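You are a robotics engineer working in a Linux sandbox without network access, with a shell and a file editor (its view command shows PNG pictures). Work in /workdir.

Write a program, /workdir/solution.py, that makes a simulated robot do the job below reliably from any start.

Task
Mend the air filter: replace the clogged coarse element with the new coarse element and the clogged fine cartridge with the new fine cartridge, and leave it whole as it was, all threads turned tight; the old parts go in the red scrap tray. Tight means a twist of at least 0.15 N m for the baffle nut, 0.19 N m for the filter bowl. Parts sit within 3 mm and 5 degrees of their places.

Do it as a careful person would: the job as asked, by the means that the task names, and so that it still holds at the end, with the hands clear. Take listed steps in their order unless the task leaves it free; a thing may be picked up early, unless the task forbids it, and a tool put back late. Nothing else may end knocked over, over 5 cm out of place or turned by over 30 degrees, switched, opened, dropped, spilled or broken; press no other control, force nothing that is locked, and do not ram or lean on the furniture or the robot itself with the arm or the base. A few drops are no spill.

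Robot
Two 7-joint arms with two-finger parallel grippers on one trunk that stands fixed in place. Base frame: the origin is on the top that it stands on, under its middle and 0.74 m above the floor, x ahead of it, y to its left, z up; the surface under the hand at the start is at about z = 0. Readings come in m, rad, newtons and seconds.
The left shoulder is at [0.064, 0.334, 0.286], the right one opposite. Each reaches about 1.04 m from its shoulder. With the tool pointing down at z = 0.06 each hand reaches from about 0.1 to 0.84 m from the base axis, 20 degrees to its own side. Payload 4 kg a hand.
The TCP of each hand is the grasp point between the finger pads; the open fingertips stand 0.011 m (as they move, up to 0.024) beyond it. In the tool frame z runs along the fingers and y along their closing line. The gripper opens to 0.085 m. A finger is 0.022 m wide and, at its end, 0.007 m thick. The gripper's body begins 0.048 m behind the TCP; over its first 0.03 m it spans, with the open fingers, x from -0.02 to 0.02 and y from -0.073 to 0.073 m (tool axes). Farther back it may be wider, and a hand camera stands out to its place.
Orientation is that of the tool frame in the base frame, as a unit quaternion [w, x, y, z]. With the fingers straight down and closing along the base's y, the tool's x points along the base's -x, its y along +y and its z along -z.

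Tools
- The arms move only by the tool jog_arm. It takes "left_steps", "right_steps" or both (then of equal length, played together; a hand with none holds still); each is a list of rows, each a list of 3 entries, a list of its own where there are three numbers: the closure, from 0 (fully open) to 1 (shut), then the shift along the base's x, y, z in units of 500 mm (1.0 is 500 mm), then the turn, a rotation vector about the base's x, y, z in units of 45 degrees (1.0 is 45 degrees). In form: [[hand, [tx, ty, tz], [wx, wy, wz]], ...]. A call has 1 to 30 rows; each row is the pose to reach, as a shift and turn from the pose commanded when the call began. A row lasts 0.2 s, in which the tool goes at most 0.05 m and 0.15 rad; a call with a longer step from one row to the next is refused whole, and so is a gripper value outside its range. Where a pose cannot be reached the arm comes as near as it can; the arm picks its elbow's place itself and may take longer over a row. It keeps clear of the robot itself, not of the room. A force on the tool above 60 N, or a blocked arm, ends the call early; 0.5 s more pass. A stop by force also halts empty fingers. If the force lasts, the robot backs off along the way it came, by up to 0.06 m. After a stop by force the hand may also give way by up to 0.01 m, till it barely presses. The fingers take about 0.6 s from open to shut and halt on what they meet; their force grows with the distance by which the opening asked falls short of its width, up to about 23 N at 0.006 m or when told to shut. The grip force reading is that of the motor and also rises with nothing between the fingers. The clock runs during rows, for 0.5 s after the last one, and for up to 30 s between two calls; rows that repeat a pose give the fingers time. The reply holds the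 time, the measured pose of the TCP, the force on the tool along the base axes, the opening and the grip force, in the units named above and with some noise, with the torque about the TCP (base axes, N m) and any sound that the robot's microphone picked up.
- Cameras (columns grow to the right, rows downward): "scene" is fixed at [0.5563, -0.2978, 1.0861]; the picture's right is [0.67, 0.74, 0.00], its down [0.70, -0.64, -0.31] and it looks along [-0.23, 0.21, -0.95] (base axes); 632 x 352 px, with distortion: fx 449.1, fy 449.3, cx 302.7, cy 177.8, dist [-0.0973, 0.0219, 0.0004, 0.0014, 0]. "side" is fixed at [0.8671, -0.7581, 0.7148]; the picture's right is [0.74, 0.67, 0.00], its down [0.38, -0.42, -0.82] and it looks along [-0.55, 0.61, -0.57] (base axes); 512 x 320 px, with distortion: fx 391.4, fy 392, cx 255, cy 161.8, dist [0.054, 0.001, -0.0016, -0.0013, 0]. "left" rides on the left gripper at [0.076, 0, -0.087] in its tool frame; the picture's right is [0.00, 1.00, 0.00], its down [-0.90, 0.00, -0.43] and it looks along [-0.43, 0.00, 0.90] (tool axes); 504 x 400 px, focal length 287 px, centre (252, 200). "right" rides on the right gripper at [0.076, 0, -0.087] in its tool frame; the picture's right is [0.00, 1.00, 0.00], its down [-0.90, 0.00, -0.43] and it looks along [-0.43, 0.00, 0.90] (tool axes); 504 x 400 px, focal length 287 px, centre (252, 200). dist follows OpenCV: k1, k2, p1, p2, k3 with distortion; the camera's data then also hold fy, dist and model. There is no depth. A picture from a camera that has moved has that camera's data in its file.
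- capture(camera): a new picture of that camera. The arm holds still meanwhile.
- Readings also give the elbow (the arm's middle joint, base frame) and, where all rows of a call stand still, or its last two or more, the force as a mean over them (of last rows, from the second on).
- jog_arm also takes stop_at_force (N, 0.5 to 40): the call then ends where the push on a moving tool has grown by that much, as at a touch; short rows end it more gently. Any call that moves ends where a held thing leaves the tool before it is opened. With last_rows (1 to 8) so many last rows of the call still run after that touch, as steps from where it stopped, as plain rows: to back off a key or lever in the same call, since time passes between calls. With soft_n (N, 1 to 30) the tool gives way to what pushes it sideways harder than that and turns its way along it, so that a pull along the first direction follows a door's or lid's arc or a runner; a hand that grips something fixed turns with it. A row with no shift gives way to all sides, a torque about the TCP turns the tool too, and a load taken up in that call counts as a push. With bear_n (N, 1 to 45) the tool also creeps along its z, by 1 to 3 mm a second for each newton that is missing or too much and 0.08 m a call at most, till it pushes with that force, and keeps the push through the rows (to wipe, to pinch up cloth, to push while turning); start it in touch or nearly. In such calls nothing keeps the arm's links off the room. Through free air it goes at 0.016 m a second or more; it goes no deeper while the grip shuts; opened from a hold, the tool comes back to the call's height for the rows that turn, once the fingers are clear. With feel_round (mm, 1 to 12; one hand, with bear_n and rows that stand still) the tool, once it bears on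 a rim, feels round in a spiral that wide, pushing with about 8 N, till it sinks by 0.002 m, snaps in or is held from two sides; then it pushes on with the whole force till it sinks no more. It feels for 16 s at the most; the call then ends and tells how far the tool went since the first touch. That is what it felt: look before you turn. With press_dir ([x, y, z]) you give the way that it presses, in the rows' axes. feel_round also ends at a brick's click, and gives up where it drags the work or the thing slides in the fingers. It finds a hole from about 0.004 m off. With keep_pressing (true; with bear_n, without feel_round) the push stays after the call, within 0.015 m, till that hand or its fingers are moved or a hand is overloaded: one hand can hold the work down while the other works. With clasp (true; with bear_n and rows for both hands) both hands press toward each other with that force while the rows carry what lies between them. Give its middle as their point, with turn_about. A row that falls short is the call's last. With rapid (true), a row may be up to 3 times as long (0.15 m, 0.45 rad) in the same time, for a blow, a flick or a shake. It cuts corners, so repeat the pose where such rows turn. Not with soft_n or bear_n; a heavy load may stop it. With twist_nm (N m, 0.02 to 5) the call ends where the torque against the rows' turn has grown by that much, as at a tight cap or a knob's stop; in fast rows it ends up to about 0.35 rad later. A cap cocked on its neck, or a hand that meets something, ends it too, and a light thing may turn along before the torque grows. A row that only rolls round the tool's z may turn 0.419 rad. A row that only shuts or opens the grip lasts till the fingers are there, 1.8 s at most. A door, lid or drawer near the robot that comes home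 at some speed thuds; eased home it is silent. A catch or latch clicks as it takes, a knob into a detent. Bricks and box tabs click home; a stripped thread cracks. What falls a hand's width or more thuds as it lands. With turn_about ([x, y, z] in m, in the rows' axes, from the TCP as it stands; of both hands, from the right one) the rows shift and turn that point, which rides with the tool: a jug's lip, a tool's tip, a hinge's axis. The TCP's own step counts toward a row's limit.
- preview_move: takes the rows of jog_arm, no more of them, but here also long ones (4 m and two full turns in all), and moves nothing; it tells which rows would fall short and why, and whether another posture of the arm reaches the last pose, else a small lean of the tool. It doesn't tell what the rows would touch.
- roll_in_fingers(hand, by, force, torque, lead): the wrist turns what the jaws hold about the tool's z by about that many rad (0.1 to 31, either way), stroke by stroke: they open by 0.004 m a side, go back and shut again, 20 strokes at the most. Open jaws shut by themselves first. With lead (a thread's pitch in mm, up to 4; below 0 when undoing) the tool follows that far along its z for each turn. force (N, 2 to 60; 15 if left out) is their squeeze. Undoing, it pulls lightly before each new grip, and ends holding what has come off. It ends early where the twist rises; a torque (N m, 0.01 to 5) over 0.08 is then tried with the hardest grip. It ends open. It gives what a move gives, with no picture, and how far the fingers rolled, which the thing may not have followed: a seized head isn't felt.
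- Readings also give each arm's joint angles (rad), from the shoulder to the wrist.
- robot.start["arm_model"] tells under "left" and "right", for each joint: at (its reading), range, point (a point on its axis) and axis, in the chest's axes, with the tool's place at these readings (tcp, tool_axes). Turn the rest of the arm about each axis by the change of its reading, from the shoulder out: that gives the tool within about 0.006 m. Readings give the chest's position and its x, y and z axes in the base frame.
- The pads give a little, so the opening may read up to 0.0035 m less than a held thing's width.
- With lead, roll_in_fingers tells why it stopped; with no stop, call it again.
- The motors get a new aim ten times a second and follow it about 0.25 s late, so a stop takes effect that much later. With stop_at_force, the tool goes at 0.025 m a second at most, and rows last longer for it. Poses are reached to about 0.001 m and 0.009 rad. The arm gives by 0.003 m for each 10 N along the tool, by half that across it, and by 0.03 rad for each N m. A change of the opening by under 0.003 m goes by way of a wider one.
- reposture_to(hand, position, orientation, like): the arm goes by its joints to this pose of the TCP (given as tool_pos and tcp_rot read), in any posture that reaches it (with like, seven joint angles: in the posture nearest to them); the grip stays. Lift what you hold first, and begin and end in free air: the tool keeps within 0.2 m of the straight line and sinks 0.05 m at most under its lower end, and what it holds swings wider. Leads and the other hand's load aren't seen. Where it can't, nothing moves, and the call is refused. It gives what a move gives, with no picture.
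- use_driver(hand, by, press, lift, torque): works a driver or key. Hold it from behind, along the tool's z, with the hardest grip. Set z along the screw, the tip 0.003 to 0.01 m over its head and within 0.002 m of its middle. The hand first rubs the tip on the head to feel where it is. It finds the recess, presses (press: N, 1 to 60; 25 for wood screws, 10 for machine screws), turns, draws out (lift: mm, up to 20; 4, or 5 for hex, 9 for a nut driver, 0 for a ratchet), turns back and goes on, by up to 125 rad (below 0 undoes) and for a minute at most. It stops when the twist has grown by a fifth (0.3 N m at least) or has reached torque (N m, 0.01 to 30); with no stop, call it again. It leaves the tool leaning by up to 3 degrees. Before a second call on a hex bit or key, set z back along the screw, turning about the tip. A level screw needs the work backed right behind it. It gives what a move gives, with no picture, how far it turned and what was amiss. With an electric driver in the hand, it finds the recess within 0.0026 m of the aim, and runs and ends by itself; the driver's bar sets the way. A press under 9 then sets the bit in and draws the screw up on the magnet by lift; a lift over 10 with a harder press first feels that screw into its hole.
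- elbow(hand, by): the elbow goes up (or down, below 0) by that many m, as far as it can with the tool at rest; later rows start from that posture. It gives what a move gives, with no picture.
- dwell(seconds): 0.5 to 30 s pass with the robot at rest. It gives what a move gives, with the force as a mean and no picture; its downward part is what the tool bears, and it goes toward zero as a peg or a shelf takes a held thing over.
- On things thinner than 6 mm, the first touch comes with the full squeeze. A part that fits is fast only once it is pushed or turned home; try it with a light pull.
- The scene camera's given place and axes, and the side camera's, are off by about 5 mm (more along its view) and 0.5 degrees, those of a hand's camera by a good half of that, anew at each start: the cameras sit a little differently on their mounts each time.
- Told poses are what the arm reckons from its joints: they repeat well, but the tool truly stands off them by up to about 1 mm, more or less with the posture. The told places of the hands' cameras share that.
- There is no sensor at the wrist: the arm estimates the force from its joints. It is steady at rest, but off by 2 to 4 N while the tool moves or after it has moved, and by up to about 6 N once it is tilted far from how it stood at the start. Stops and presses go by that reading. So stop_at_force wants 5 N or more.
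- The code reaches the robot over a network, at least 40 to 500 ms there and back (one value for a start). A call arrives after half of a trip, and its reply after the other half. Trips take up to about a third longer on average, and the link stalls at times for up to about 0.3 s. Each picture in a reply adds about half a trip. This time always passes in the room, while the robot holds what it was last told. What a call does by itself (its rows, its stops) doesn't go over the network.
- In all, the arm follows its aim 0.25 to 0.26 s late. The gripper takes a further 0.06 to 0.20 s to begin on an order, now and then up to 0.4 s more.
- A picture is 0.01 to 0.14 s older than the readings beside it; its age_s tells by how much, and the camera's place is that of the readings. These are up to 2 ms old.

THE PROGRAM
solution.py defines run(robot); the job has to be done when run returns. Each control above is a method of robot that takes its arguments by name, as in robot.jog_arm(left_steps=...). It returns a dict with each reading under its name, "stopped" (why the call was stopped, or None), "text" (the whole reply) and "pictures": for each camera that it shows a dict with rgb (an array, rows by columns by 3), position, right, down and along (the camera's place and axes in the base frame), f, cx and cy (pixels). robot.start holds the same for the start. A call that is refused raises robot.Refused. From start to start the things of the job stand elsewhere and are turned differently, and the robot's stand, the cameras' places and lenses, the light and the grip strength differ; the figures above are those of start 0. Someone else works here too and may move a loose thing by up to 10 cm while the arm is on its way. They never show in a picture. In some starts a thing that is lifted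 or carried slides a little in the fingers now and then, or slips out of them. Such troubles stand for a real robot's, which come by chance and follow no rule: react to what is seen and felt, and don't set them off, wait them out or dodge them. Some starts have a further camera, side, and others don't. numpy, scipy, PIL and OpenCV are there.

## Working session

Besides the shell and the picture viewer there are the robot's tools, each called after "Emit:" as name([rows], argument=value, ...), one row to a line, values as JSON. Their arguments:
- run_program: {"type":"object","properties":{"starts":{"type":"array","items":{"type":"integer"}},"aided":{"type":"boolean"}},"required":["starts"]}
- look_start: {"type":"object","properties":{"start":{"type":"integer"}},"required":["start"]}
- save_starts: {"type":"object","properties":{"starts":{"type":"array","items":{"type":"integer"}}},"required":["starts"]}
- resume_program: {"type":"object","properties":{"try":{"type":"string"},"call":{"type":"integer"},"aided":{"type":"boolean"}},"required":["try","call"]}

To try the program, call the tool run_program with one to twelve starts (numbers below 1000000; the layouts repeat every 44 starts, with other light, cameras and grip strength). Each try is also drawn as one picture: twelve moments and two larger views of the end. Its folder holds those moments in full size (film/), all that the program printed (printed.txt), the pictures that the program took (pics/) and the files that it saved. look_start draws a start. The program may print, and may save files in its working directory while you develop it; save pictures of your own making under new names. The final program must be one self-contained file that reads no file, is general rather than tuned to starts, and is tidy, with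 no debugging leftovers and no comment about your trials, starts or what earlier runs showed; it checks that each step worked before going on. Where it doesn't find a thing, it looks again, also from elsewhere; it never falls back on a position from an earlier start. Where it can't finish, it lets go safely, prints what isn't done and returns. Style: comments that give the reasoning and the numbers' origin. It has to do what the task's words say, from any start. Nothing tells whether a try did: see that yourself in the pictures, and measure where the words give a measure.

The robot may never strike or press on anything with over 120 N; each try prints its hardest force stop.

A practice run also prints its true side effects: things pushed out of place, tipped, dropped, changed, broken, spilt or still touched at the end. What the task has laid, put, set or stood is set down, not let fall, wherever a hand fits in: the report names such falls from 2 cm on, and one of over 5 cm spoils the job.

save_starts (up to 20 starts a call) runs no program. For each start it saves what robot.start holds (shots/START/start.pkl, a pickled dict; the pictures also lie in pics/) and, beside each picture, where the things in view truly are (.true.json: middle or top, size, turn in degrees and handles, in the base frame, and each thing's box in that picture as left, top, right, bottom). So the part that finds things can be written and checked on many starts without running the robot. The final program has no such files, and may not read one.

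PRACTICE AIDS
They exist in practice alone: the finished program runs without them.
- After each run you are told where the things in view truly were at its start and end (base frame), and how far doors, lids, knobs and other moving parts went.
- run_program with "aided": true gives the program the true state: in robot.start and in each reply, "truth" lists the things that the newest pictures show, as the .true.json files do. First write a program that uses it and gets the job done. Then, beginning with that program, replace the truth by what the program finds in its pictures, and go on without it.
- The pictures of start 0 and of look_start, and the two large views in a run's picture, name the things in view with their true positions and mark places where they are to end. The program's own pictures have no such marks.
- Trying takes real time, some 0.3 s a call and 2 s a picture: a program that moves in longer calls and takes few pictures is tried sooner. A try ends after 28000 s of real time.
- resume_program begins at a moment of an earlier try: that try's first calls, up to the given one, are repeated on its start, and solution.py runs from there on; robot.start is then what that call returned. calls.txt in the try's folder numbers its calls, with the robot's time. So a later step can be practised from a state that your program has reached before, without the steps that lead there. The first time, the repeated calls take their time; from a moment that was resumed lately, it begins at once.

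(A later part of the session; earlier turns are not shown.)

```bash
cd /workdir && sed -n 291,560p src/d_room.py
```

```text
        return ((gaps([body], centres[:, 16:], balls[16:, 3]) < 0).any(axis=1)
                | (beyond & (tips[..., 2] < TRAY[2] + 0.008)).any(axis=1))

    def grasps(self, part, arm, cramped):
        """The best reach for each way of holding a part as it stands or lies, at each lean."""
        kind, level, reaches = part.kind, self.room.floor(part.middle), []
        # The solids are padded. Where the part itself is, there must be room for a finger as well.
        balls = part_balls(kind, part.foot, part.axis)
        room = gaps(self.furniture((part,)), balls[:, :3], balls[:, 3]).min()
        slack = np.clip(0.006 - room, 0, 0.016)
        for *angles, points in self.ways(part, cramped):
            lean, yaw, roll, which = grid(*angles, range(len(points))).T
            rot = rotation(np.outer(roll, part.axis)) @ hand_rotation(yaw, lean)
            pos = np.array(points)[which.astype(int)]
            # The pads end 6 mm past the point, and their corners stay 3 mm above the floor.
            lowest = level + 0.003 + 0.006 * np.cos(lean) + 0.012 * np.abs(np.sin(lean))
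            pos[:, 2] = np.maximum(pos[:, 2], lowest)
            pos -= PINCH * rot[:, :, 2]
            # Into a cramped place the hand comes along its fingers, else straight down.
            way_out = -rot[:, :, 2] if cramped else UP[None]
            lift = way_out * np.clip((HOVER - pos[:, 2:]) / way_out[:, 2:], 0.07, 0.13)
            best, span = {}, part.span(pos[0], rot[0])
            for spare in (0.022, 0.012):
                opening = span + spare
                postures, cost = self.rate(arm, pos, rot, lift, hand_balls(opening), (part,), slack)
                cost[self.spoiled(part, pos, rot, span, opening)] = np.inf
                cost += (2 * np.abs(lean) + 3 * np.abs(roll) + 80 * (0.022 - spare)
                         + (span != kind.width) + (which > 0) + (which > 2))
                for k in np.flatnonzero(np.isfinite(cost)):
                    if lean[k] not in best or cost[k] < best[lean[k]].cost:
                        best[lean[k]] = Reach(arm, pos[k], rot[k], lift[k], opening, postures[k],
                                              cost[k])
            reaches += best.values()
        return reaches

    def unhooking(self, arm):
        """The level shift, if any, after which a load can be lifted without catching on anything."""
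        balls = arm.on_hand()
        shifts = np.vstack([0 * UP, 0.03 * spin(np.arange(16) * TURN / 16)[:, :, 0]])
        way = np.linspace(0.002 * UP, shifts + 0.002 * UP, 4)
        way = np.vstack([way, np.linspace(way[-1], shifts + 0.06 * arm.way_out, 8)])
        room = gaps(self.furniture(), way[:, :, None] + balls[:, :3] @ arm.rot.T + arm.pos, balls[:, 3])
        overlap = np.maximum(-room.min(axis=2), 0).mean(axis=0)
        return shifts[np.argmin(overlap + 0.05 * np.linalg.norm(shifts, axis=1))]

    def placings(self, arm, part, hold, spots, tips, lift=0.065 * UP):
        """Reaches that set a held part down on spots (point, cost), tipped so far; best first."""
        points, costs = (np.array([spot[k] for spot in spots]) for k in (0, 1))
        kind, (foot, axis), reaches = part.kind, hold, []
        end_on = abs(axis[1]) > 0.7
        opening = (kind.height if end_on else kind.width) + 0.016
        balls = np.vstack([hand_balls(opening), part_balls(kind, foot, axis)])
        # The fingertips may touch down first, if the part is then only a few mm above the bench.
        # A grasp is planned with a smaller gap, since the hold will not be just as foreseen.
        gap = 0.012 if part.place == "hand" else 0.009
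        for tipped in tips if len(points) else ():
            lean = (np.arctan2(axis[0], -axis[2]) + tipped + np.pi) % TURN - np.pi
            if end_on:      # it stays level however the hand leans
                lean = 0.0 if tipped == LYING[0] else np.inf
            if abs(lean) > 1.3:
                continue
            which, yaws = grid(range(len(points)), np.arange(16) * TURN / 16).T
            which, rot = which.astype(int), hand_rotation(yaws, lean)
            middle = foot + axis * kind.height / 2
            height = kind.height / 2 * abs(np.cos(tipped)) + kind.radius * abs(np.sin(tipped))
            below = (balls[:, 3] - (balls[:, :3] - middle) @ rot[0, 2]).max()
            pos = points[which] + np.clip(below, height, height + gap) * UP - rot @ middle
            postures, cost = self.rate(arm, pos, rot, lift, balls, (part,))
            reaches += [Reach(arm, pos[k], rot[k], lift, opening, postures[k], cost[k] + costs[which[k]])
                        for k in np.flatnonzero(np.isfinite(cost))]
        return sorted(reaches, key=lambda reach: reach.cost)

    def in_tray(self, arm, part, hold):
        """The reach that puts a held part in the tray: standing, else a little aslant, else lying."""
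        if sum(reach.arm is arm and self.room.in_tray(reach.pos) for reach in self.failed) == 3:
            return None     # the other arm may have a better way there
        offsets = grid(np.linspace(-0.057, 0.057, 7), np.linspace(-0.036, 0.036, 5), [TRAY_FLOOR])
        spots = [(point, 3 * np.linalg.norm(point - part.station.centre))
                 for point in self.room.allowed(placed(self.room.tray, offsets)[0])]
        for tips in ((0, np.pi), (0.16, -0.16), LYING):
            for reach in self.placings(arm, part, hold, spots, tips, 0.055 * UP):
                return reach
        return None

    def spots(self, part, arms):
        """Free places on the bench that these arms reach, the roomiest near its filter first."""
        room = self.room
        shape = len(np.unique(room.cells[:, 0])), -1
        # Gaps left by small things close up; a hand's width is kept from the bench's edge.
        bare = cv2.morphologyEx(room.bare.reshape(shape).astype(np.uint8), cv2.MORPH_CLOSE,
                                np.ones((3, 3), np.uint8))
        cells = room.allowed(room.cells[cv2.erode(bare, np.ones((5, 5), np.uint8)).ravel() > 0])
        edge = room.local(room.plate, cells)[:, :2]
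        edge = np.minimum(edge - room.extent[0], room.extent[1] - edge).min(axis=1)
        solids = self.furniture((part,))
        space = np.min([gaps(solids, cells + height * UP, 0) for height in (0.01, 0.06, 0.13)], axis=0)
        cost = (3 * np.linalg.norm(cells - part.station.centre, axis=1)
                + 3 * ramp(space, 0.11, 0.04) ** 2 + ramp(edge, 0.13, 0.05))
        cost[(space < 0.045) | (edge < 0.05)] = np.inf
        for arm in arms:
            out = np.linalg.norm((cells - arm.chain.points[0])[:, :2], axis=1)
            cost += ramp(out, 0.3, 0.24) + ramp(out, 0.6, 0.7) + np.where(
                (out < 0.245) | (out > 0.7), np.inf, 0)
        chosen = []
        for k in np.argsort(cost)[:np.isfinite(cost).sum()]:
            if all(np.linalg.norm(cells[k] - cells[j]) > 0.035 for j in chosen):
                chosen.append(k)
            if len(chosen) == 12:
                break
        return list(zip(cells[chosen], cost[chosen]))

    def handy_spots(self, part, giver, taker):
        """Free places from which the taker can pick the part up from above; and dearer, others."""
        handy = []
        for point, cost in self.spots(part, [giver, taker]):
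            reach = self.from_above(part, taker, point)
            handy += [(point, cost + reach.cost)] if reach else []
            if len(handy) == 4:
                break
        return handy + [(point, cost + 8) for point, cost in self.spots(part, [giver])[::2]]

    def standing(self, arm, part, hold, spots):
        return self.placings(arm, part, hold, spots, (0, np.pi) if part.kind.reversible else (0,))

    def any_grasps(self, part, taker):
        """Either arm's grasps, the best first, each with the hold that it gives."""
        grasps = []
        for cramped in (False, True):
            if all(reach.cost > 4 for reach in grasps):
                grasps += [reach for arm in self.arms for reach in self.grasps(part, arm, cramped)]
        grasps.sort(key=lambda reach: reach.cost + 1.5 * (reach.arm is not taker))
        return [(reach, part.hold(reach.pos, reach.rot)) for reach in grasps]

    def erecting(self, part, grasps, spots):
        """The one of the grasps after which a part is best stood on one of that arm's spots."""
        best, least = None, np.inf
        for reach, hold in grasps:
            # A part that is hemmed in is better moved first than grasped aslant with no room to spare.
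            if reach.cost < min(least, grasps[0][0].cost + 4):
                for place in self.standing(reach.arm, part, hold, spots[reach.arm])[:1]:
                    if reach.cost + place.cost < least:
                        best, least = reach, reach.cost + place.cost
        return best

    def aside(self, arm, part, hold, taker):
        """The reach that leaves a held part handy for the taker.

        It is stood up if the hold allows that, or else laid so that the next grasp will.
        """
        spots = {arm: self.handy_spots(part, arm, taker)}
        for reach in self.standing(arm, part, hold, spots[arm]):
            return reach
        spots[self.other(arm)] = self.handy_spots(part, self.other(arm), taker)
        options = self.placings(arm, part, hold, spots[arm], LYING)
        fresh, tried = [], [part]       # laying it down as it was would gain nothing
        for reach in options:
            foot, axis = self.room.landing(part.kind, reach.pos + reach.rot @ hold[0], reach.rot @ hold[1])
            if len(fresh) < 24 and not any(np.linalg.norm(foot - laid.foot) < 0.1 and axis @ laid.axis > 0.8
                                           for laid in tried):
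                fresh.append(reach)
                tried.append(replace(part, place="bench", foot=foot, axis=axis))
                grasps = [grasp for grasp in self.any_grasps(tried[-1], taker) if grasp[0].cost < 3.5]
                if self.erecting(tried[-1], grasps, spots):
                    return reach
        return next(iter(fresh or options or self.placings(arm, part, hold, spots[arm], [np.pi])), None)

    def shifting(self, part, taker):
        """A grasp after which a part can be left handier for the taker; standing, if possible."""
        grasps = self.any_grasps(part, taker)
        spots = {arm: self.handy_spots(part, arm, taker) for arm in {reach.arm for reach, _ in grasps}}
        return self.erecting(part, grasps, spots) or next(
            (reach for reach, hold in grasps
             if self.placings(reach.arm, part, hold, spots[reach.arm], LYING + (0,))), None)

    def for_fitting(self, part, taker):
        """A grasp, and whether it is the last: one that holds the part upright and centred."""
        reach = part.upright and self.from_above(part, taker, part.foot)
        return (reach, True) if reach and reach.cost < 4 else (self.shifting(part, taker), False)

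    def for_scrapping(self, part, taker):
        """A grasp, and whether it is the last: one with which the part can go in the tray."""
        for reach, hold in self.any_grasps(part, taker)[:8]:
            if self.in_tray(reach.arm, part, hold):
                return reach, True
        return self.shifting(part, taker), False

    def work_zone(self, arm):
        """The space that an arm is likely to need, as solids."""
        room = self.room
        points = [room.coarse.centre, room.fine.centre]
        points += [part.foot for part in room.parts if part.place == "bench"]
        points += [] if room.tray is None else [room.tray]
        shoulder = arm.chain.points[1]
        return [solid for point in points for solid in (
            rod(at_height(point, 0), at_height(point, 0.45), 0.09),
            rod(at_height(point, 0.45), at_height((shoulder + at_height(point, 0)) / 2, 0.65), 0.06))]

    def rests(self, arm, needed):
        """Postures in which an idle arm is less in the other's way than now, the best first."""
        chain, now = arm.chain, arm.joints
        bearing, out, height = grid(np.arange(24) * TURN / 24, (0.2, 0.3, 0.42), (0.34, 0.44)).T
        pos = at_height(chain.points[0], 0) + out[:, None] * spin(bearing)[:, :, 0] + np.outer(height, UP)
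        joints = chain.inverse(pos, hand_rotation(bearing))
        joints = np.vstack([joints * [1, 1, 1, 1, 1, 1, 0] + [0, 0, 0, 0, 0, 0, roll]
                            for roll in (-1.6, 0, 1.6)])
        joints = np.vstack([now, joints[chain.usable(joints)]])
        centres, radii = arm_balls(chain, joints, arm.on_hand())
        solids = self.solids(arm) + self.other(arm).solids()
        room = arm.clearance(joints, arm.on_hand(), solids)[0]
        cost = (30 * ramp(gaps(needed, centres, radii).min(axis=1), 0.06, -0.06)
                + (ramp(gaps(self.work_zone(self.other(arm)), centres, radii), 0.1, -0.1) ** 2).sum(axis=1)
                + 2 * ramp(room, 0.06, 0.02) + 0.15 * np.linalg.norm(joints - now, axis=1))
        cost[1:] += np.where(room[1:] > 0.02, 1.0, np.inf)
        joints, cost, staying = joints[cost < cost[0]], cost[cost < cost[0]], cost[0]
        if len(joints):     # one that lies beyond the mast or the other arm is hard to get to
            way = np.linspace(now, joints, 10)[2:].reshape(-1, 7)
            cost += 6 * (arm.clearance(way, arm.on_hand(), solids)[0].reshape(8, -1).min(axis=0) < 0)
        return [joints[k] for k in np.argsort(cost) if cost[k] < staying]

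    def viewpoints(self, interest):
        """Reaches from which a hand camera sees most of the cells of interest, the best first."""
        cells, reaches = self.room.cells[interest > 0], []
        bearing, out, yaw = grid(np.arange(16) * TURN / 16, (0.27, 0.4, 0.55), np.arange(6) * TURN / 6).T
        rot = hand_rotation(bearing + yaw)
        for arm in self.arms:
            pos = at_height(arm.chain.points[0], 0.3) + out[:, None] * spin(bearing)[:, :, 0]
            postures, cost = self.rate(arm, pos, rot, 0.0, arm.on_hand(), ())
            effort = 1 + 0.1 * np.linalg.norm(postures[:, 0] - arm.joints, axis=1)
            gain = in_field(pos, rot, cells) @ interest[interest > 0] / effort
            reaches += [Reach(arm, pos[k], rot[k], 0.0, arm.opening, postures[k], -gain[k])
                        for k in np.flatnonzero(cost < 1)]
        return sorted(reaches, key=lambda reach: reach.cost)

    def close_views(self, part):
        """Reaches from which a hand camera has a clear view of a part, the best first."""
        bearing, out, yaw, height, lean = grid(np.arange(8) * TURN / 8, (0.04, 0.12, 0.2),
                                               np.arange(8) * TURN / 8, (0.16, 0.25), (0, 0.5, -0.5)).T
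        rot = hand_rotation(yaw, lean)
        pos = at_height(part.middle, 0) + out[:, None] * spin(bearing)[:, :, 0] + np.outer(height, UP)
        sight = pos + rot @ CAMERA - part.middle
        effort = 10 * np.linalg.norm(sight, axis=1) + np.abs(lean)
        end_on = np.abs(unit(sight) @ part.axis)
        if not part.sure:
            effort += 4 * ramp(end_on, 0.6, 0.4)
        if part.kind is BOWL:       # its collar is faint when seen through its dome
            effort += 3 * ramp(end_on, 0.85, 0.95)
        useful = np.flatnonzero(in_field(pos, rot, part.anchors).all(axis=1))
        rays = part.middle + np.linspace(0.15, 1, 18)[:, None, None] * sight[useful]
        effort[useful] += 4 * ramp(gaps(self.furniture((part,)), rays, 0).min(axis=0), 0.015, -0.005)
        reaches = []
        for arm in self.arms:
            postures, cost = self.rate(arm, pos[useful], rot[useful], 0.0, arm.on_hand(), ())
            cost += effort[useful] + 2 * np.linalg.norm(pos[useful] - arm.pos, axis=1)
            reaches += [Reach(arm, pos[useful[k]], rot[useful[k]], 0.0, arm.opening, postures[k], cost[k])
                        for k in np.flatnonzero(np.isfinite(cost))]
        return sorted(reaches, key=lambda reach: reach.cost)
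```

```bash
cd /workdir && sed -n 1,350p src/e_job.py
```

```text
# ----------------------------------------------------------------------------------------- job

class Job:
    def __init__(self, robot):
        self.robot = robot
        readings = dict(robot.start)
        self.arms = [Arm(robot, side, readings) for side in ("left", "right")]
        self.trunk = MAST + [item for arm in self.arms for item in column(arm.chain)]
        self.room = Room()
        self.planner = Planner(self.room, self.arms)
        self.fixed = [name for name in ("scene", "side") if name in robot.start["pictures"]]
        self.offsets = {}       # corrections to the told places of the fixed cameras

    # ---- seeing

    def view(self, camera, picture):
        view = View(picture)
        view.position += self.offsets.get(camera, 0)
        balls = [np.column_stack([np.linspace(one, other, 30), np.full(30, radius)])
                 for one, other, radius in self.trunk]
        for arm in self.arms:
            on_hand = arm.on_hand()
            centres, radii = arm_balls(arm.chain, arm.joints, on_hand)
            centres[0, :len(on_hand)] = on_hand[:, :3] @ arm.rot.T + arm.pos
            own = np.column_stack([centres[0], radii])
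            # A hand's camera sees its load and fingers, corners and all, but not what it is on.
            if camera == arm.side:
                own = own[:len(on_hand)][on_hand[:, 2] > -0.08] * (1, 1, 1, 1.55)
            balls.append(own)
        balls = np.vstack(balls)
        view.hide_robot(balls[:, :3], balls[:, 3])
        return view

    def capture(self, camera):
        return self.view(camera, self.robot.capture(camera=camera)["pictures"][camera])

    def look(self, camera):
        view = self.capture(camera)
        self.room.hide_decoys(view)
        self.room.note_bin(view)
        return view

    def survey(self):
        """Finds the filter, and then the room around it."""
        room = self.room
        for count in range(5):
            views = {name: self.capture(name) for name in self.robot.start["pictures"]}
            plate = find_plate(views.values())
            if plate is not None:
                room.set_plate(plate)
                return self.map_room(views)
            # The arms hide it. Drawn in high up they show more, and turned they look another way.
            for arm in self.arms:
                shoulder = at_height(arm.chain.points[1], 0.42)
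                self.move_high(arm, shoulder + (0.2 + 0.05 * count, 0, 0), count * TURN / 5)
        raise Setback("the filter is nowhere to be seen")

    def map_room(self, views):
        """Lines the fixed cameras up with the plate, and finds all else that these views show."""
        room = self.room
        for name in self.fixed:
            fit = fit_plate(views[name], room.plate)
            if fit is not None:
                shift = at_height(room.plate - fit, 0)
                views[name].position += shift
                self.offsets[name] = self.offsets.get(name, 0) + shift
        if room.leaflet is None:    # the first sight is the best; later the arms are in the way
            room.leaflet = find_leaflet(views.values(), room.plate)
        for view in views.values():
            room.hide_decoys(view)
            room.note_bench(view)
        for view in views.values():
            room.note_bin(view)
        self.spot_tray(views.values())
        for part in (room.new_element, room.new_cartridge):
            self.spot_part(part, views.values(), near=part.place != "lost")

    def spot_tray(self, views):
        score, tray = max((find_box(view, "red", TRAY, view.blobs("red", TRAY[2], 0.002, 0.05, 3))
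                           for view in views), key=lambda result: result[0])
        if score > 0.45:
            room = self.room
            for part in room.parts:
                if part.place == "tray":        # what is in it goes along with it
                    part.foot = part.foot + at_height(tray - room.tray, 0)
            room.tray = tray
        return score > 0.45

    def fits(self, part, view, near):
        """Yields scored poses (score, foot, axis) that a loose part may have in this view."""
        room, kind, shown = self.room, part.kind, view.sight
        for other in room.parts:
            if (other is not part and other.place in ("filter", "bench", "tray")
                    and set(other.colours) & set(part.colours)):
                balls = part_balls(other.kind, other.foot, other.axis)[:, :3]
                view.hide_hull(balls + 0.4 * (balls - other.middle))
        fits = []
        for k, piece in enumerate(kind.shape):
            seeds = [seed for level in (HOUSING_TOP, 0.0)
                     for seed in part_seeds(view, part, piece, room.raster(level))
                     if abs(room.floor(seed) - level) < 0.01
                     and (part.fallen or not room.within(room.plate, PLATE, seed))]
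            if near:
                last = part.anchors[k]
                seeds = [last] + [seed for seed in seeds if 0.012 < np.linalg.norm((seed - last)[:2]) < 0.14]
            fits += find_part(view, part, piece, [at_height(seed, room.floor(seed)) for seed in seeds[:16]])
        view.sight = shown
        fixtures = room.filter_body() + [rod(*item) for item in self.trunk]
        for score, foot, axis in fits:
            fit = replace(part, foot=foot, axis=axis)
            if (gaps(fixtures, fit.middle, 0) < min(kind.radius, kind.height / 2) - 0.008
                    or not room.on_bench(fit.middle) or room.under_leaflet(fit.anchors).any()):
                continue
            # From some sides a standing and a lying part look alike; then it stays as it was.
            score -= (0.03 if part.fallen or part.misses else 0.15) * (fit.lying != part.lying)
            score -= 0.2 * sum(np.linalg.norm(fit.middle - miss) < 0.03 for miss in part.misses)
            if part.foot is not None:   # less evidence will do where it is expected
                moved = np.linalg.norm((fit.anchors - part.anchors)[:, :2], axis=1).min()
                score += 0.18 * near * ramp(moved, 0.045, 0.025) - 0.08 * moved
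            yield score, foot, axis

    def spot_part(self, part, views, near=False):
        """Looks for a loose part all over the bench, or only near its last place."""
        fits = [(*fit, view) for view in views for fit in self.fits(part, view, near)]
        score, foot, axis, view = max(fits, key=lambda fit: fit[0], default=(0, None, None, None))
        if score < 0.6:
            return False
        same = axis @ part.axis
        part.foot, part.axis = foot, axis
        if part is self.room.new_cartridge:
            sense = find_foot(view, part)
            part.sure = bool(sense or (part.sure and abs(same) > 0.8 and part.place != "lost"))
            if (sense or same) < 0:
                part.turn_over()
        part.place = "tray" if self.room.in_tray(part.middle) else "bench"
        return True

    def inspect(self, part):
        """Goes for a close look at a part, and for another if its ends could not be told apart.

        Tells whether the part is about where it should be. If not, it is lost.
        """
        for _ in range(3):
            arm = self.visit(self.planner.close_views(part))
            if arm and not self.spot_part(part, [self.look(arm.side)], near=True):
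                part.lose()
                return False
            if part.sure or not arm:
                break
        part.sure = True        # a wrong guess will show once it stands
        return True

    def tour(self, around):
        """Yields ever new views: first from where the cameras are, then of what is still unseen."""
        room, cells = self.room, self.room.cells
        interest = room.on_bench(cells) / (1 + (np.linalg.norm((cells - around)[:, :2], axis=1) / 0.2) ** 2)
        interest[gaps(self.planner.solids(self.arms[0]), cells + 0.075 * UP, 0) < 0] *= 0.1
        arm, from_afar = min(self.arms, key=lambda arm: np.linalg.norm(arm.pos - around)), 0.0
        for count in range(12):
            for camera in ([arm.side] if arm else []) + (self.fixed if count % 2 == 0 else []):
                view = self.look(camera)
                yield view
                seen = view.read(view.colours["bench"] * view.open, cells)
                if camera in self.fixed:
                    from_afar = np.maximum(from_afar, seen)
                else:
                    interest *= 1 - 0.7 * seen
            arm = self.visit(self.planner.viewpoints(interest * (1 - 0.7 * from_afar)))
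            if arm:
                interest[in_field(arm.pos[None], arm.rot[None], cells)[0]] *= 0.4

    def seek(self, part):
        """Searches the bench for a part. What seems to be it from afar is checked from close by."""
        last = replace(part)
        for view in self.tour(self.room.coarse.centre if part.foot is None else part.foot):
            while self.spot_part(part, [view]):
                if not self.inspect(part):
                    part.foot, part.axis = last.foot, last.axis
                elif part.upright and np.linalg.norm((part.foot - part.station.centre)[:2]) < 0.012:
                    self.room.seat(part)
                    raise Setback(f"the {part.name} has fallen onto its place")
                else:
                    return
        part.misses.clear()
        raise Setback(f"the {part.name} is nowhere to be seen")

    def seek_tray(self):
        room = self.room
        if not any(self.spot_tray([view]) for view in self.tour(room.fine.centre)):
            raise Setback("the scrap tray is nowhere to be seen")

    # ---- moving

    def go(self, arm, goal, pos, rot):
        """Takes an arm to a posture by a free way. Tells whether there was one."""
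        solids = self.planner.solids(arm) + self.planner.other(arm).solids()
        on_hand = arm.on_hand()
        path = route(arm.chain, arm.joints, goal, on_hand,
                     lambda joints: np.minimum(*arm.clearance(joints, on_hand, solids)),
                     arm.part is not None)
        if path:
            arm.drive(path, pos, rot, solids)
        return bool(path)

    def move_high(self, arm, pos, yaw):
        rot = hand_rotation(yaw + np.array([0, np.pi]))
        postures, cost = self.planner.rate(arm, pos, rot, 0.0, arm.on_hand(), ())
        k = np.argmin(cost)
        if np.isfinite(cost[k]):
            self.go(arm, postures[k, 0], pos, rot[k])

    def raise_hand(self, arm):
        if arm.pos[2] < 0.29:
            self.move_high(arm, at_height(arm.pos, 0.3), np.arctan2(-arm.rot[0, 1], arm.rot[1, 1]))

    def make_way(self, arm, postures):
        """Has the other arm stand clear of this one's way through the postures."""
        other = self.planner.other(arm)
        way = np.vstack([np.linspace(one, two, 4) for one, two in zip(postures, postures[1:])])
        tcp, _, points, _ = arm.chain.forward(way)
        needed = [solid for k in range(len(way)) for solid in (
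            rod(points[k, 1], points[k, 3], 0.06), rod(points[k, 3], points[k, 5], 0.055),
            rod(points[k, 5], tcp[k], 0.1))]
        barred = []     # rests at about the same bearing are barred by the same things
        for goal in self.planner.rests(other, needed):
            if all(abs(goal[0] - bearing) > 0.5 for bearing in barred):
                if self.go(other, goal, *(item[0] for item in other.chain.forward(goal)[:2])):
                    return
                barred.append(goal[0])
        if barred:
            self.raise_hand(other)

    def travel(self, reach):
        """Brings the hand to above a reach."""
        arm = reach.arm
        near = np.linalg.norm(arm.pos - reach.above) + 0.1 * np.linalg.norm(arm.rot - reach.rot) < 0.03
        if not near:
            self.make_way(arm, [arm.joints, *reach.postures])
        self.planner.failed.append(reach)       # till it is proved otherwise
        if not self.go(arm, reach.postures[0], reach.above, reach.rot):
            if not near:
                raise Setback(f"the {arm.side} arm has no free way to {reach.above.round(2)}")
            arm.glide(reach.above, reach.rot)
        self.planner.failed.pop()

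    def visit(self, reaches):
        """Goes to one of the first of these reaches, and tells with which arm."""
        for reach in reaches[:20:4]:
            with suppress(Setback):
                self.travel(reach)
                return reach.arm
        return None

    def approach(self, reach):
        """Brings the empty hand to above a reach, with the fingers set for it."""
        if abs(reach.arm.opening - reach.opening) > 0.003:
            reach.arm.open(reach.opening)
        self.travel(reach)

    def descend(self, reach):
        arm = reach.arm
        arm.way_out = unit(reach.lift)
        if arm.feel_to(reach.pos, 10) and arm.feel_to(reach.pos, 10):
            self.planner.failed.append(reach)
            raise Setback(f"something is under the {arm.side} hand at {arm.pos.round(3)}")
        if not arm.arrive():
            arm.glide(reach.pos, reach.rot)

    def lower(self, arm, height):
        """Lowers the load till it touches, and tells how far above the expected height that is.

        An early stop may be the force reading's own error, so it is tried once more, harder.
        """
        for force in (6, 9):
            if not arm.probe(height - 0.012, force):
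                raise Setback(f"nothing bears the {arm.part.name} where it should")
            if arm.pos[2] < height + 0.002:
                break
        return arm.pos[2] - height

    def let_go(self, reach):
        reach.arm.open(reach.opening)
        reach.arm.glide(at_height(reach.arm.pos, reach.above[2]))

    # ---- loose parts

    def look_around(self, reach, skip=None):
        """Looks down from above a reach, since what is near it may have been moved meanwhile."""
        view = self.look(reach.arm.side)
        for part in self.room.parts:
            if (part is not skip and part.place in ("bench", "tray") and view.misses(part)
                    and np.linalg.norm((part.foot - reach.pos)[:2]) < 0.2):
                self.spot_part(part, [view])
        return view

    def set_down(self, arm, plan):
        """Sets the load down where the plan has it after a look from above."""
        room, part, looked_from = self.room, arm.part, None
        for _ in range(6):
            reach = plan()
            if not reach:
                break
            self.travel(reach)
            if looked_from is not None and np.linalg.norm(reach.pos - looked_from) < 0.05:
                return self.touch_down(reach)
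            looked_from, view = reach.pos, self.look_around(reach)
            if room.in_tray(reach.pos):
                self.check_tray(view)
            else:
                room.note_clutter(view, arm.foot)
        raise Setback(f"there is no place for the {part.name}")

    def check_tray(self, view):
        if not (self.spot_tray([view]) or self.spot_tray([self.look(name) for name in self.fixed])):
            self.room.tray = None
            raise Setback("the scrap tray has gone")

    def touch_down(self, reach):
        room, arm, part = self.room, reach.arm, reach.arm.part
        if self.lower(arm, reach.pos[2]) > MOST_SLIDE:
            room.taken.append(arm.foot)
            raise Setback(f"something is under the {part.name}")
        part.foot, part.axis = room.landing(part.kind, arm.foot, arm.rot @ arm.hold[1])
        part.place = "tray" if room.in_tray(part.middle) else "bench"
        self.let_go(reach)

    def put_aside(self, arm, taker=None):
        part = arm.part
        self.set_down(arm, lambda: self.planner.aside(arm, part, arm.hold, taker or part.station.arm))

    def grasp(self, part, reach):
        """Takes a part and lifts it.

        A grip centres a standing part only along the closing line, so if the hand can roll there, a
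        second grip follows across the first; after it the part's axis is the tool's.
        """
        arm = reach.arm
        self.descend(reach)
        try:
            arm.shut(part)
        except Setback:
            part.misses.append(part.middle)
            raise
        if reach.turn:
            for sense in (1,) if abs(reach.turn) > 1.4 else (1, -1, 1):
                arm.regrip(part, reach.pos, sense * reach.turn)
            part.foot = at_height(arm.pos, part.foot[2])
        arm.carry(part)
        shift = self.planner.unhooking(arm)
```

```bash
cd /workdir && sed -n 351,700p src/e_job.py
```

```text
        if shift.any():
            arm.feel_to(reach.pos + shift + 0.002 * UP, 15)
        arm.glide(reach.pos + shift + 0.06 * arm.way_out)

    def make_room(self, part):
        """Moves the nearest loose neighbour away from a part. Tells whether there was one."""
        room, shifting = self.room, self.planner.shifting
        away = {other: np.linalg.norm((other.middle - part.middle)[:2])
                for other in room.parts if other is not part and other.place == "bench"}
        for other in sorted(away, key=away.get):
            if away[other] < 0.14 and shifting(other, other.station.arm):
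                part.crowded = True
                self.put_aside(self.fetch(other, lambda *job: (shifting(*job), True), other.station.arm))
                return True
        return False

    def fetch(self, part, plan, taker):
        """Gets a loose part into a hand as the plan wants it, if need be after moving it first."""
        looks = []      # the reaches that were planned when it was seen from close by
        for _ in range(24):
            if part.lying and not part.sure:
                self.inspect(part)
            if part.place == "lost":
                self.seek(part)
            reach, last = plan(part, taker)
            if not reach and self.make_room(part):
                continue
            if not reach:
                part.lose()
                raise Setback(f"no hand can get at the {part.name}")
            self.approach(reach)
            # It may have been moved at any time, so the hand looks once more when it has got there.
            if len(looks) > 2 or (looks and looks[-1].arm is reach.arm
                                  and np.linalg.norm(looks[-1].pos - reach.pos) < 0.03):
                self.grasp(part, reach)
                if last:
                    return reach.arm
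                self.put_aside(reach.arm, taker)
                looks = []
            else:
                view = self.look_around(reach, part)
                seen = view.shows(part) and self.spot_part(part, [view], near=True)
                looks = looks + [reach] if seen or self.inspect(part) else []
        raise Setback(f"the {part.name} could not be picked up")

    # ---- the filter

    def at_filter(self, part, sense):
        reach = self.planner.at_filter(part, part.station.arm, sense)
        if not reach:
            raise Setback(f"there is no room to work at the {part.name}")
        return reach

    def choose_arms(self):
        """Each filter gets the arm that has most room at it; one arm for both saves making way."""
        room, costs = self.room, {}
        for arm, bowl in itertools.product(self.arms, (room.coarse_bowl, room.fine_bowl)):
            reach = self.planner.at_filter(bowl, arm, 1)
            out = np.linalg.norm((bowl.foot - arm.chain.points[0])[:2])
            costs[arm, bowl.station] = (reach.cost if reach else 99) + 2 * ramp(out, 0.3, 0.22) + out
        room.coarse.arm, room.fine.arm = min(
            itertools.product(self.arms, repeat=2),
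            key=lambda pair: (costs[pair[0], room.coarse] + costs[pair[1], room.fine]
                              + 5 * (pair[0] is not pair[1])))

    def prepare(self):
        """Sees everything that the job needs before the filter is opened."""
        room = self.room
        if room.plate is None:
            self.survey()
        for _ in range(3):
            self.choose_arms()
            reach = self.at_filter(room.coarse_bowl, 1)
            self.approach(reach)
            views = {name: self.capture(name) for name in self.fixed + [reach.arm.side]}
            close = views[reach.arm.side]
            plate, axis = fit_plate(close, room.plate), find_plug(close, room.coarse.centre)
            if axis is None:
                room.plate = None
                self.planner.failed.append(reach)
                raise Setback("the filter does not show from close by")
            # From here the plate's ends are hidden, so it gives only the direction.
            yaw = (room.plate if plate is None else plate)[2]
            plate = axis + spin(yaw) @ (STATION_OFFSET, 0, yaw)
            swapped = nut_vote(close, plate) < -0.1
            if swapped:
                room.extent, room.leaflet = -room.extent[::-1], None
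            room.set_plate(plate + [0, 0, np.pi * swapped])
            self.map_room(views)
            if not swapped:
                break
        if room.tray is None:
            self.seek_tray()
        for part in (room.new_element, room.new_cartridge):
            if part.place == "lost":
                self.seek(part)

    def feel_axis(self, part, reach):
        """Finds a filter's axis by touch: a grip on a fixed part draws the hand onto its middle.

        One grip tells the place along its closing line, so two that cross tell all of it.
        """
        room, arm, station = self.room, reach.arm, part.station
        lines, places = [arm.rot[:2, 1]], [arm.rot[:2, 1] @ arm.pos[:2]]
        for sense in (1, -1) * 3:
            arm.regrip(part, reach.pos, sense * min(reach.turn, np.pi / 2))
            lines, places = [lines[-1], arm.rot[:2, 1]], [places[-1], arm.rot[:2, 1] @ arm.pos[:2]]
            before, reach.pos = reach.pos, at_height(np.linalg.solve(lines, places), reach.pos[2])
            if sense < 0 and np.linalg.norm(reach.pos - before) < 0.001:
                break
        if not room.coarse.felt:    # the whole plate was seen off by as much
            room.set_plate(room.plate + at_height(reach.pos - station.centre, 0))
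        room.set_station(station, reach.pos)
        station.felt = True

    def unscrew(self, part, reach):
        """Turns stroke by stroke till the part follows a light pull."""
        arm, kind = reach.arm, part.kind
        lead = kind.pitch * reach.turn / TURN
        pos, rows = reach.pos + np.clip(part.rise, 0, kind.travel) * UP, []
        for _ in range(int(1.5 * kind.travel / lead) + 2):
            part.rise += lead
            end = reach.pos + np.clip(part.rise, 0, kind.travel) * UP
            rows += arm.rolling(pos, reach.rot, reach.turn, end[2] - pos[2])
            # Pulled 3 mm, the arm gives and the part feels 10 N if the thread still holds.
            arm.send(rows + [(1.0, end + 0.003 * UP, rows[-1][2])] * 2)
            arm.check_grip(part)
            if arm.pos[2] > end[2] + 0.0016:
                return
            pos, rows = end, arm.regripping(kind, end, -reach.turn)
        raise Setback(f"the {part.name} does not come off its thread")

    def take_off(self, part):
        """Takes a part off the filter and lifts it clear."""
        reach, kind, station = self.at_filter(part, 1), part.kind, part.station
        arm = reach.arm
        self.approach(reach)
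        try:
            self.descend(replace(reach, pos=reach.pos + np.clip(part.rise, 0, kind.travel) * UP))
            arm.shut(part)
        except Setback:
            if part.fallen:
                part.lose()
            elif not self.room.coarse.felt:
                self.room.plate = None
            raise
        part.fallen = False
        if not station.felt:
            self.feel_axis(part, reach)
        if kind.pitch:
            self.unscrew(part, reach)
        part.foot = arm.pos - kind.grip * UP
        arm.carry(part)
        if arm.probe(reach.above[2], 20) and arm.probe(reach.above[2], 20):
            arm.part = None
            self.room.seat(part)
            raise Setback(f"the {part.name} is stuck")
        arm.arrive()
        return arm

    def insert(self, part, reach):
        """Lowers a held part onto its stud, spigot or neck, and feels round if it sits on the rim."""
        arm, kind = reach.arm, part.kind
        self.travel(reach)
        home = kind.seat + kind.travel + arm.pos[2] - arm.foot[2]
        before, above = np.inf, self.lower(arm, home)
        while above > MOST_SLIDE or (kind.pitch and not self.start_thread(part, reach)):
            if above > before - 0.003:      # feeling round has brought it no lower
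                raise Setback(f"the {part.name} does not go onto its place")
            # The spiral leaves a push to one side, which the next stop at a touch takes off.
            arm.press(10, feel_round=5)
            before, above = above, self.lower(arm, home)

    def start_thread(self, part, reach):
        """Makes the first stroke, slowly and with a light push, and tells if the thread has taken."""
        arm, kind = reach.arm, part.kind
        # The hand goes round the filter's axis, since the part may be off the middle of the pads.
        centre, pos = part.station.centre, at_height(arm.foot, arm.pos[2] - 0.0015)
        lead = kind.pitch * reach.turn / TURN
        arm.send([(1.0, centre + spin(share * reach.turn) @ (pos - centre) + share * lead * UP,
                   spin(share * reach.turn) @ reach.rot) for share in np.linspace(0, 1, 22)])
        height, (pos, rot) = arm.pos[2], arm.aim
        arm.send([(1.0, at_height(pos, height + 0.003), rot)] * 2)
        if arm.pos[2] > height + 0.0016:
            arm.send(arm.rolling(*arm.aim, -reach.turn))
            return False
        arm.send([(1.0, at_height(pos, height), rot)])
        part.rise = kind.travel + lead
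        return True

    def tighten(self, part, reach, twist):
        """Tells whether the part stands this twist. The hand ends open."""
        arm, angle = reach.arm, min(0.7, abs(reach.turn) / 2)
        arm.regrip(part, reach.pos + max(part.rise, 0) * UP, arm.roll_to(spin(reach.turn / 2) @ reach.rot))
        tight = arm.call("roll_in_fingers", "rose to the torque", hand=arm.side, by=angle, force=60,
                         torque=twist)
        arm.open(part.kind.width + 0.01)
        part.rise -= 0 if tight else part.kind.pitch * angle / TURN
        return tight

    def screw_home(self, part, reach):
        """Turns stroke by stroke till the twist rises, then tightens."""
        arm, kind = reach.arm, part.kind
        lead = kind.pitch * reach.turn / TURN
        # The first grip may be one in which the part has slid, so the fingers open where they are.
        arm.open(kind.width + 0.01)
        while part.rise > -0.4 * kind.travel:
            pos = reach.pos + max(part.rise, 0) * UP
            arm.regrip(part, pos, arm.roll_to(reach.rot))
            stopped = arm.send(arm.rolling(pos, arm.aim[1], reach.turn, max(lead, -max(part.rise, 0))),
                               "torque grew", twist_nm=0.25)
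            part.rise -= kind.pitch * arm.roll_to(reach.rot) / TURN
            if (stopped or part.rise < 0) and self.tighten(part, reach, kind.twists[0]):
                break
        else:       # it must be home by now, so the fingers are too weak for the twist aimed at
            if not any(self.tighten(part, reach, twist) for twist in kind.twists[1:]):
                raise Setback(f"the {part.name} does not get tight")
        if part.rise > 0.35 * kind.travel:
            raise Setback(f"the {part.name} jammed before it was home")

    # ---- the steps

    def remove(self, part):
        """Takes a part off and stands it on the bench."""
        if self.room.plate is None:
            self.prepare()
        if part.place == "filter":
            self.put_aside(self.take_off(part))
        elif part.place == "lost":
            self.seek(part)

    def scrap(self, part):
        """Takes a clogged part off and puts it in the tray, with the other arm if it is too far."""
        planner = self.planner
        taker = min(self.arms, key=lambda arm: abs(
            np.linalg.norm((self.room.tray - arm.chain.points[0])[:2]) - 0.45))
        arm = self.take_off(part) if part.place == "filter" else None
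        if arm and not planner.in_tray(arm, part, arm.hold):
            self.put_aside(arm, taker)
        if part.place == "lost":
            self.seek(part)
        if part.place == "tray" and not planner.any_grasps(part, taker):
            return      # it has fallen in, and the fingers do not fit in beside it
        if part.place != "hand":
            arm = self.fetch(part, planner.for_scrapping, taker)
        self.set_down(arm, lambda: planner.in_tray(arm, part, arm.hold))
        self.spot_part(part, [self.look(arm.side)], near=True)
        if part.place != "tray":
            raise Setback(f"the {part.name} is not in the tray")

    def fit(self, part):
        """Puts a part on the filter and turns it tight. What a setback left there comes off first."""
        arm, kind = part.station.arm, part.kind
        if part.place == "filter":
            self.take_off(part)
        else:
            self.fetch(part, self.planner.for_fitting, arm)
        reach = self.at_filter(part, -1)
        self.insert(part, reach)
        if not kind.pitch:
            arm.press(15)
        arm.part = None
        self.room.seat(part)
        if kind.pitch:
            self.screw_home(part, reach)
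        self.let_go(reach)

    def recover(self):
        """After a setback: hands up, loads on the bench, and nothing taken for granted."""
        for arm in self.arms:
            part = arm.part
            if arm.lost_load:
                arm.part, part.place, part.foot, part.fallen = None, "lost", arm.foot, True
                if np.linalg.norm((part.foot - part.station.centre)[:2]) < 0.01:
                    self.room.seat(part)        # it has most likely fallen straight onto its place
                self.robot.dwell(seconds=2)     # it may roll for a while
            if not arm.part and arm.closure == 1:
                arm.open(max(arm.opening + 0.016, 0.05))
            if arm.pos[2] < 0.2:
                arm.back_out(min(0.09, 0.21 - arm.pos[2]))
            if arm.part:
                self.put_aside(arm)
        if self.room.plate is not None and self.room.tray is None:
            self.seek_tray()

    def withdraw(self):
        """Takes the hands well clear of everything."""
        with suppress(Setback):
            self.recover()
        for arm in self.arms:
            if arm.part:    # there is no good place for it, so it goes onto whatever is below
                arm.probe(arm.pos[2] - arm.foot[2], 8)
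                arm.open(arm.opening + 0.016)
                arm.back_out(0.09)
            self.raise_hand(arm)

    def attempt(self, step, *arguments):
        """Runs a step till it works, twelve times at the most."""
        self.planner.failed.clear()
        for count in range(12):
            try:
                if count:
                    self.recover()
                step(*arguments)
                return True
            except Setback as setback:
                print(f"Setback: {setback}")
        return False

    def run(self):
        room = self.room
        # Assembly follows the leaflet: element, nut, cartridge, bowls.
        steps = [("find the filter, the tray and the new parts", self.prepare),
                 ("take off the coarse filter's bowl", self.remove, room.coarse_bowl),
                 ("take off the baffle nut", self.remove, room.nut),
                 ("put the clogged element in the tray", self.scrap, room.old_element),
                 ("fit the new element", self.fit, room.new_element),
                 ("tighten the baffle nut", self.fit, room.nut),
                 ("take off the fine filter's bowl", self.remove, room.fine_bowl),
                 ("put the clogged cartridge in the tray", self.scrap, room.old_cartridge),
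                 ("fit the new cartridge", self.fit, room.new_cartridge),
                 ("tighten the fine filter's bowl", self.fit, room.fine_bowl),
                 ("tighten the coarse filter's bowl", self.fit, room.coarse_bowl)]
        while steps and self.attempt(*steps[0][1:]):
            steps.pop(0)
        self.attempt(self.withdraw)
        if steps:
            print("Not done: " + "; ".join(step[0] for step in steps) + ".")
        else:
            print("Both inserts are replaced, all threads are tight, the old parts are in the tray.")


def run(robot):
    Job(robot).run()
```

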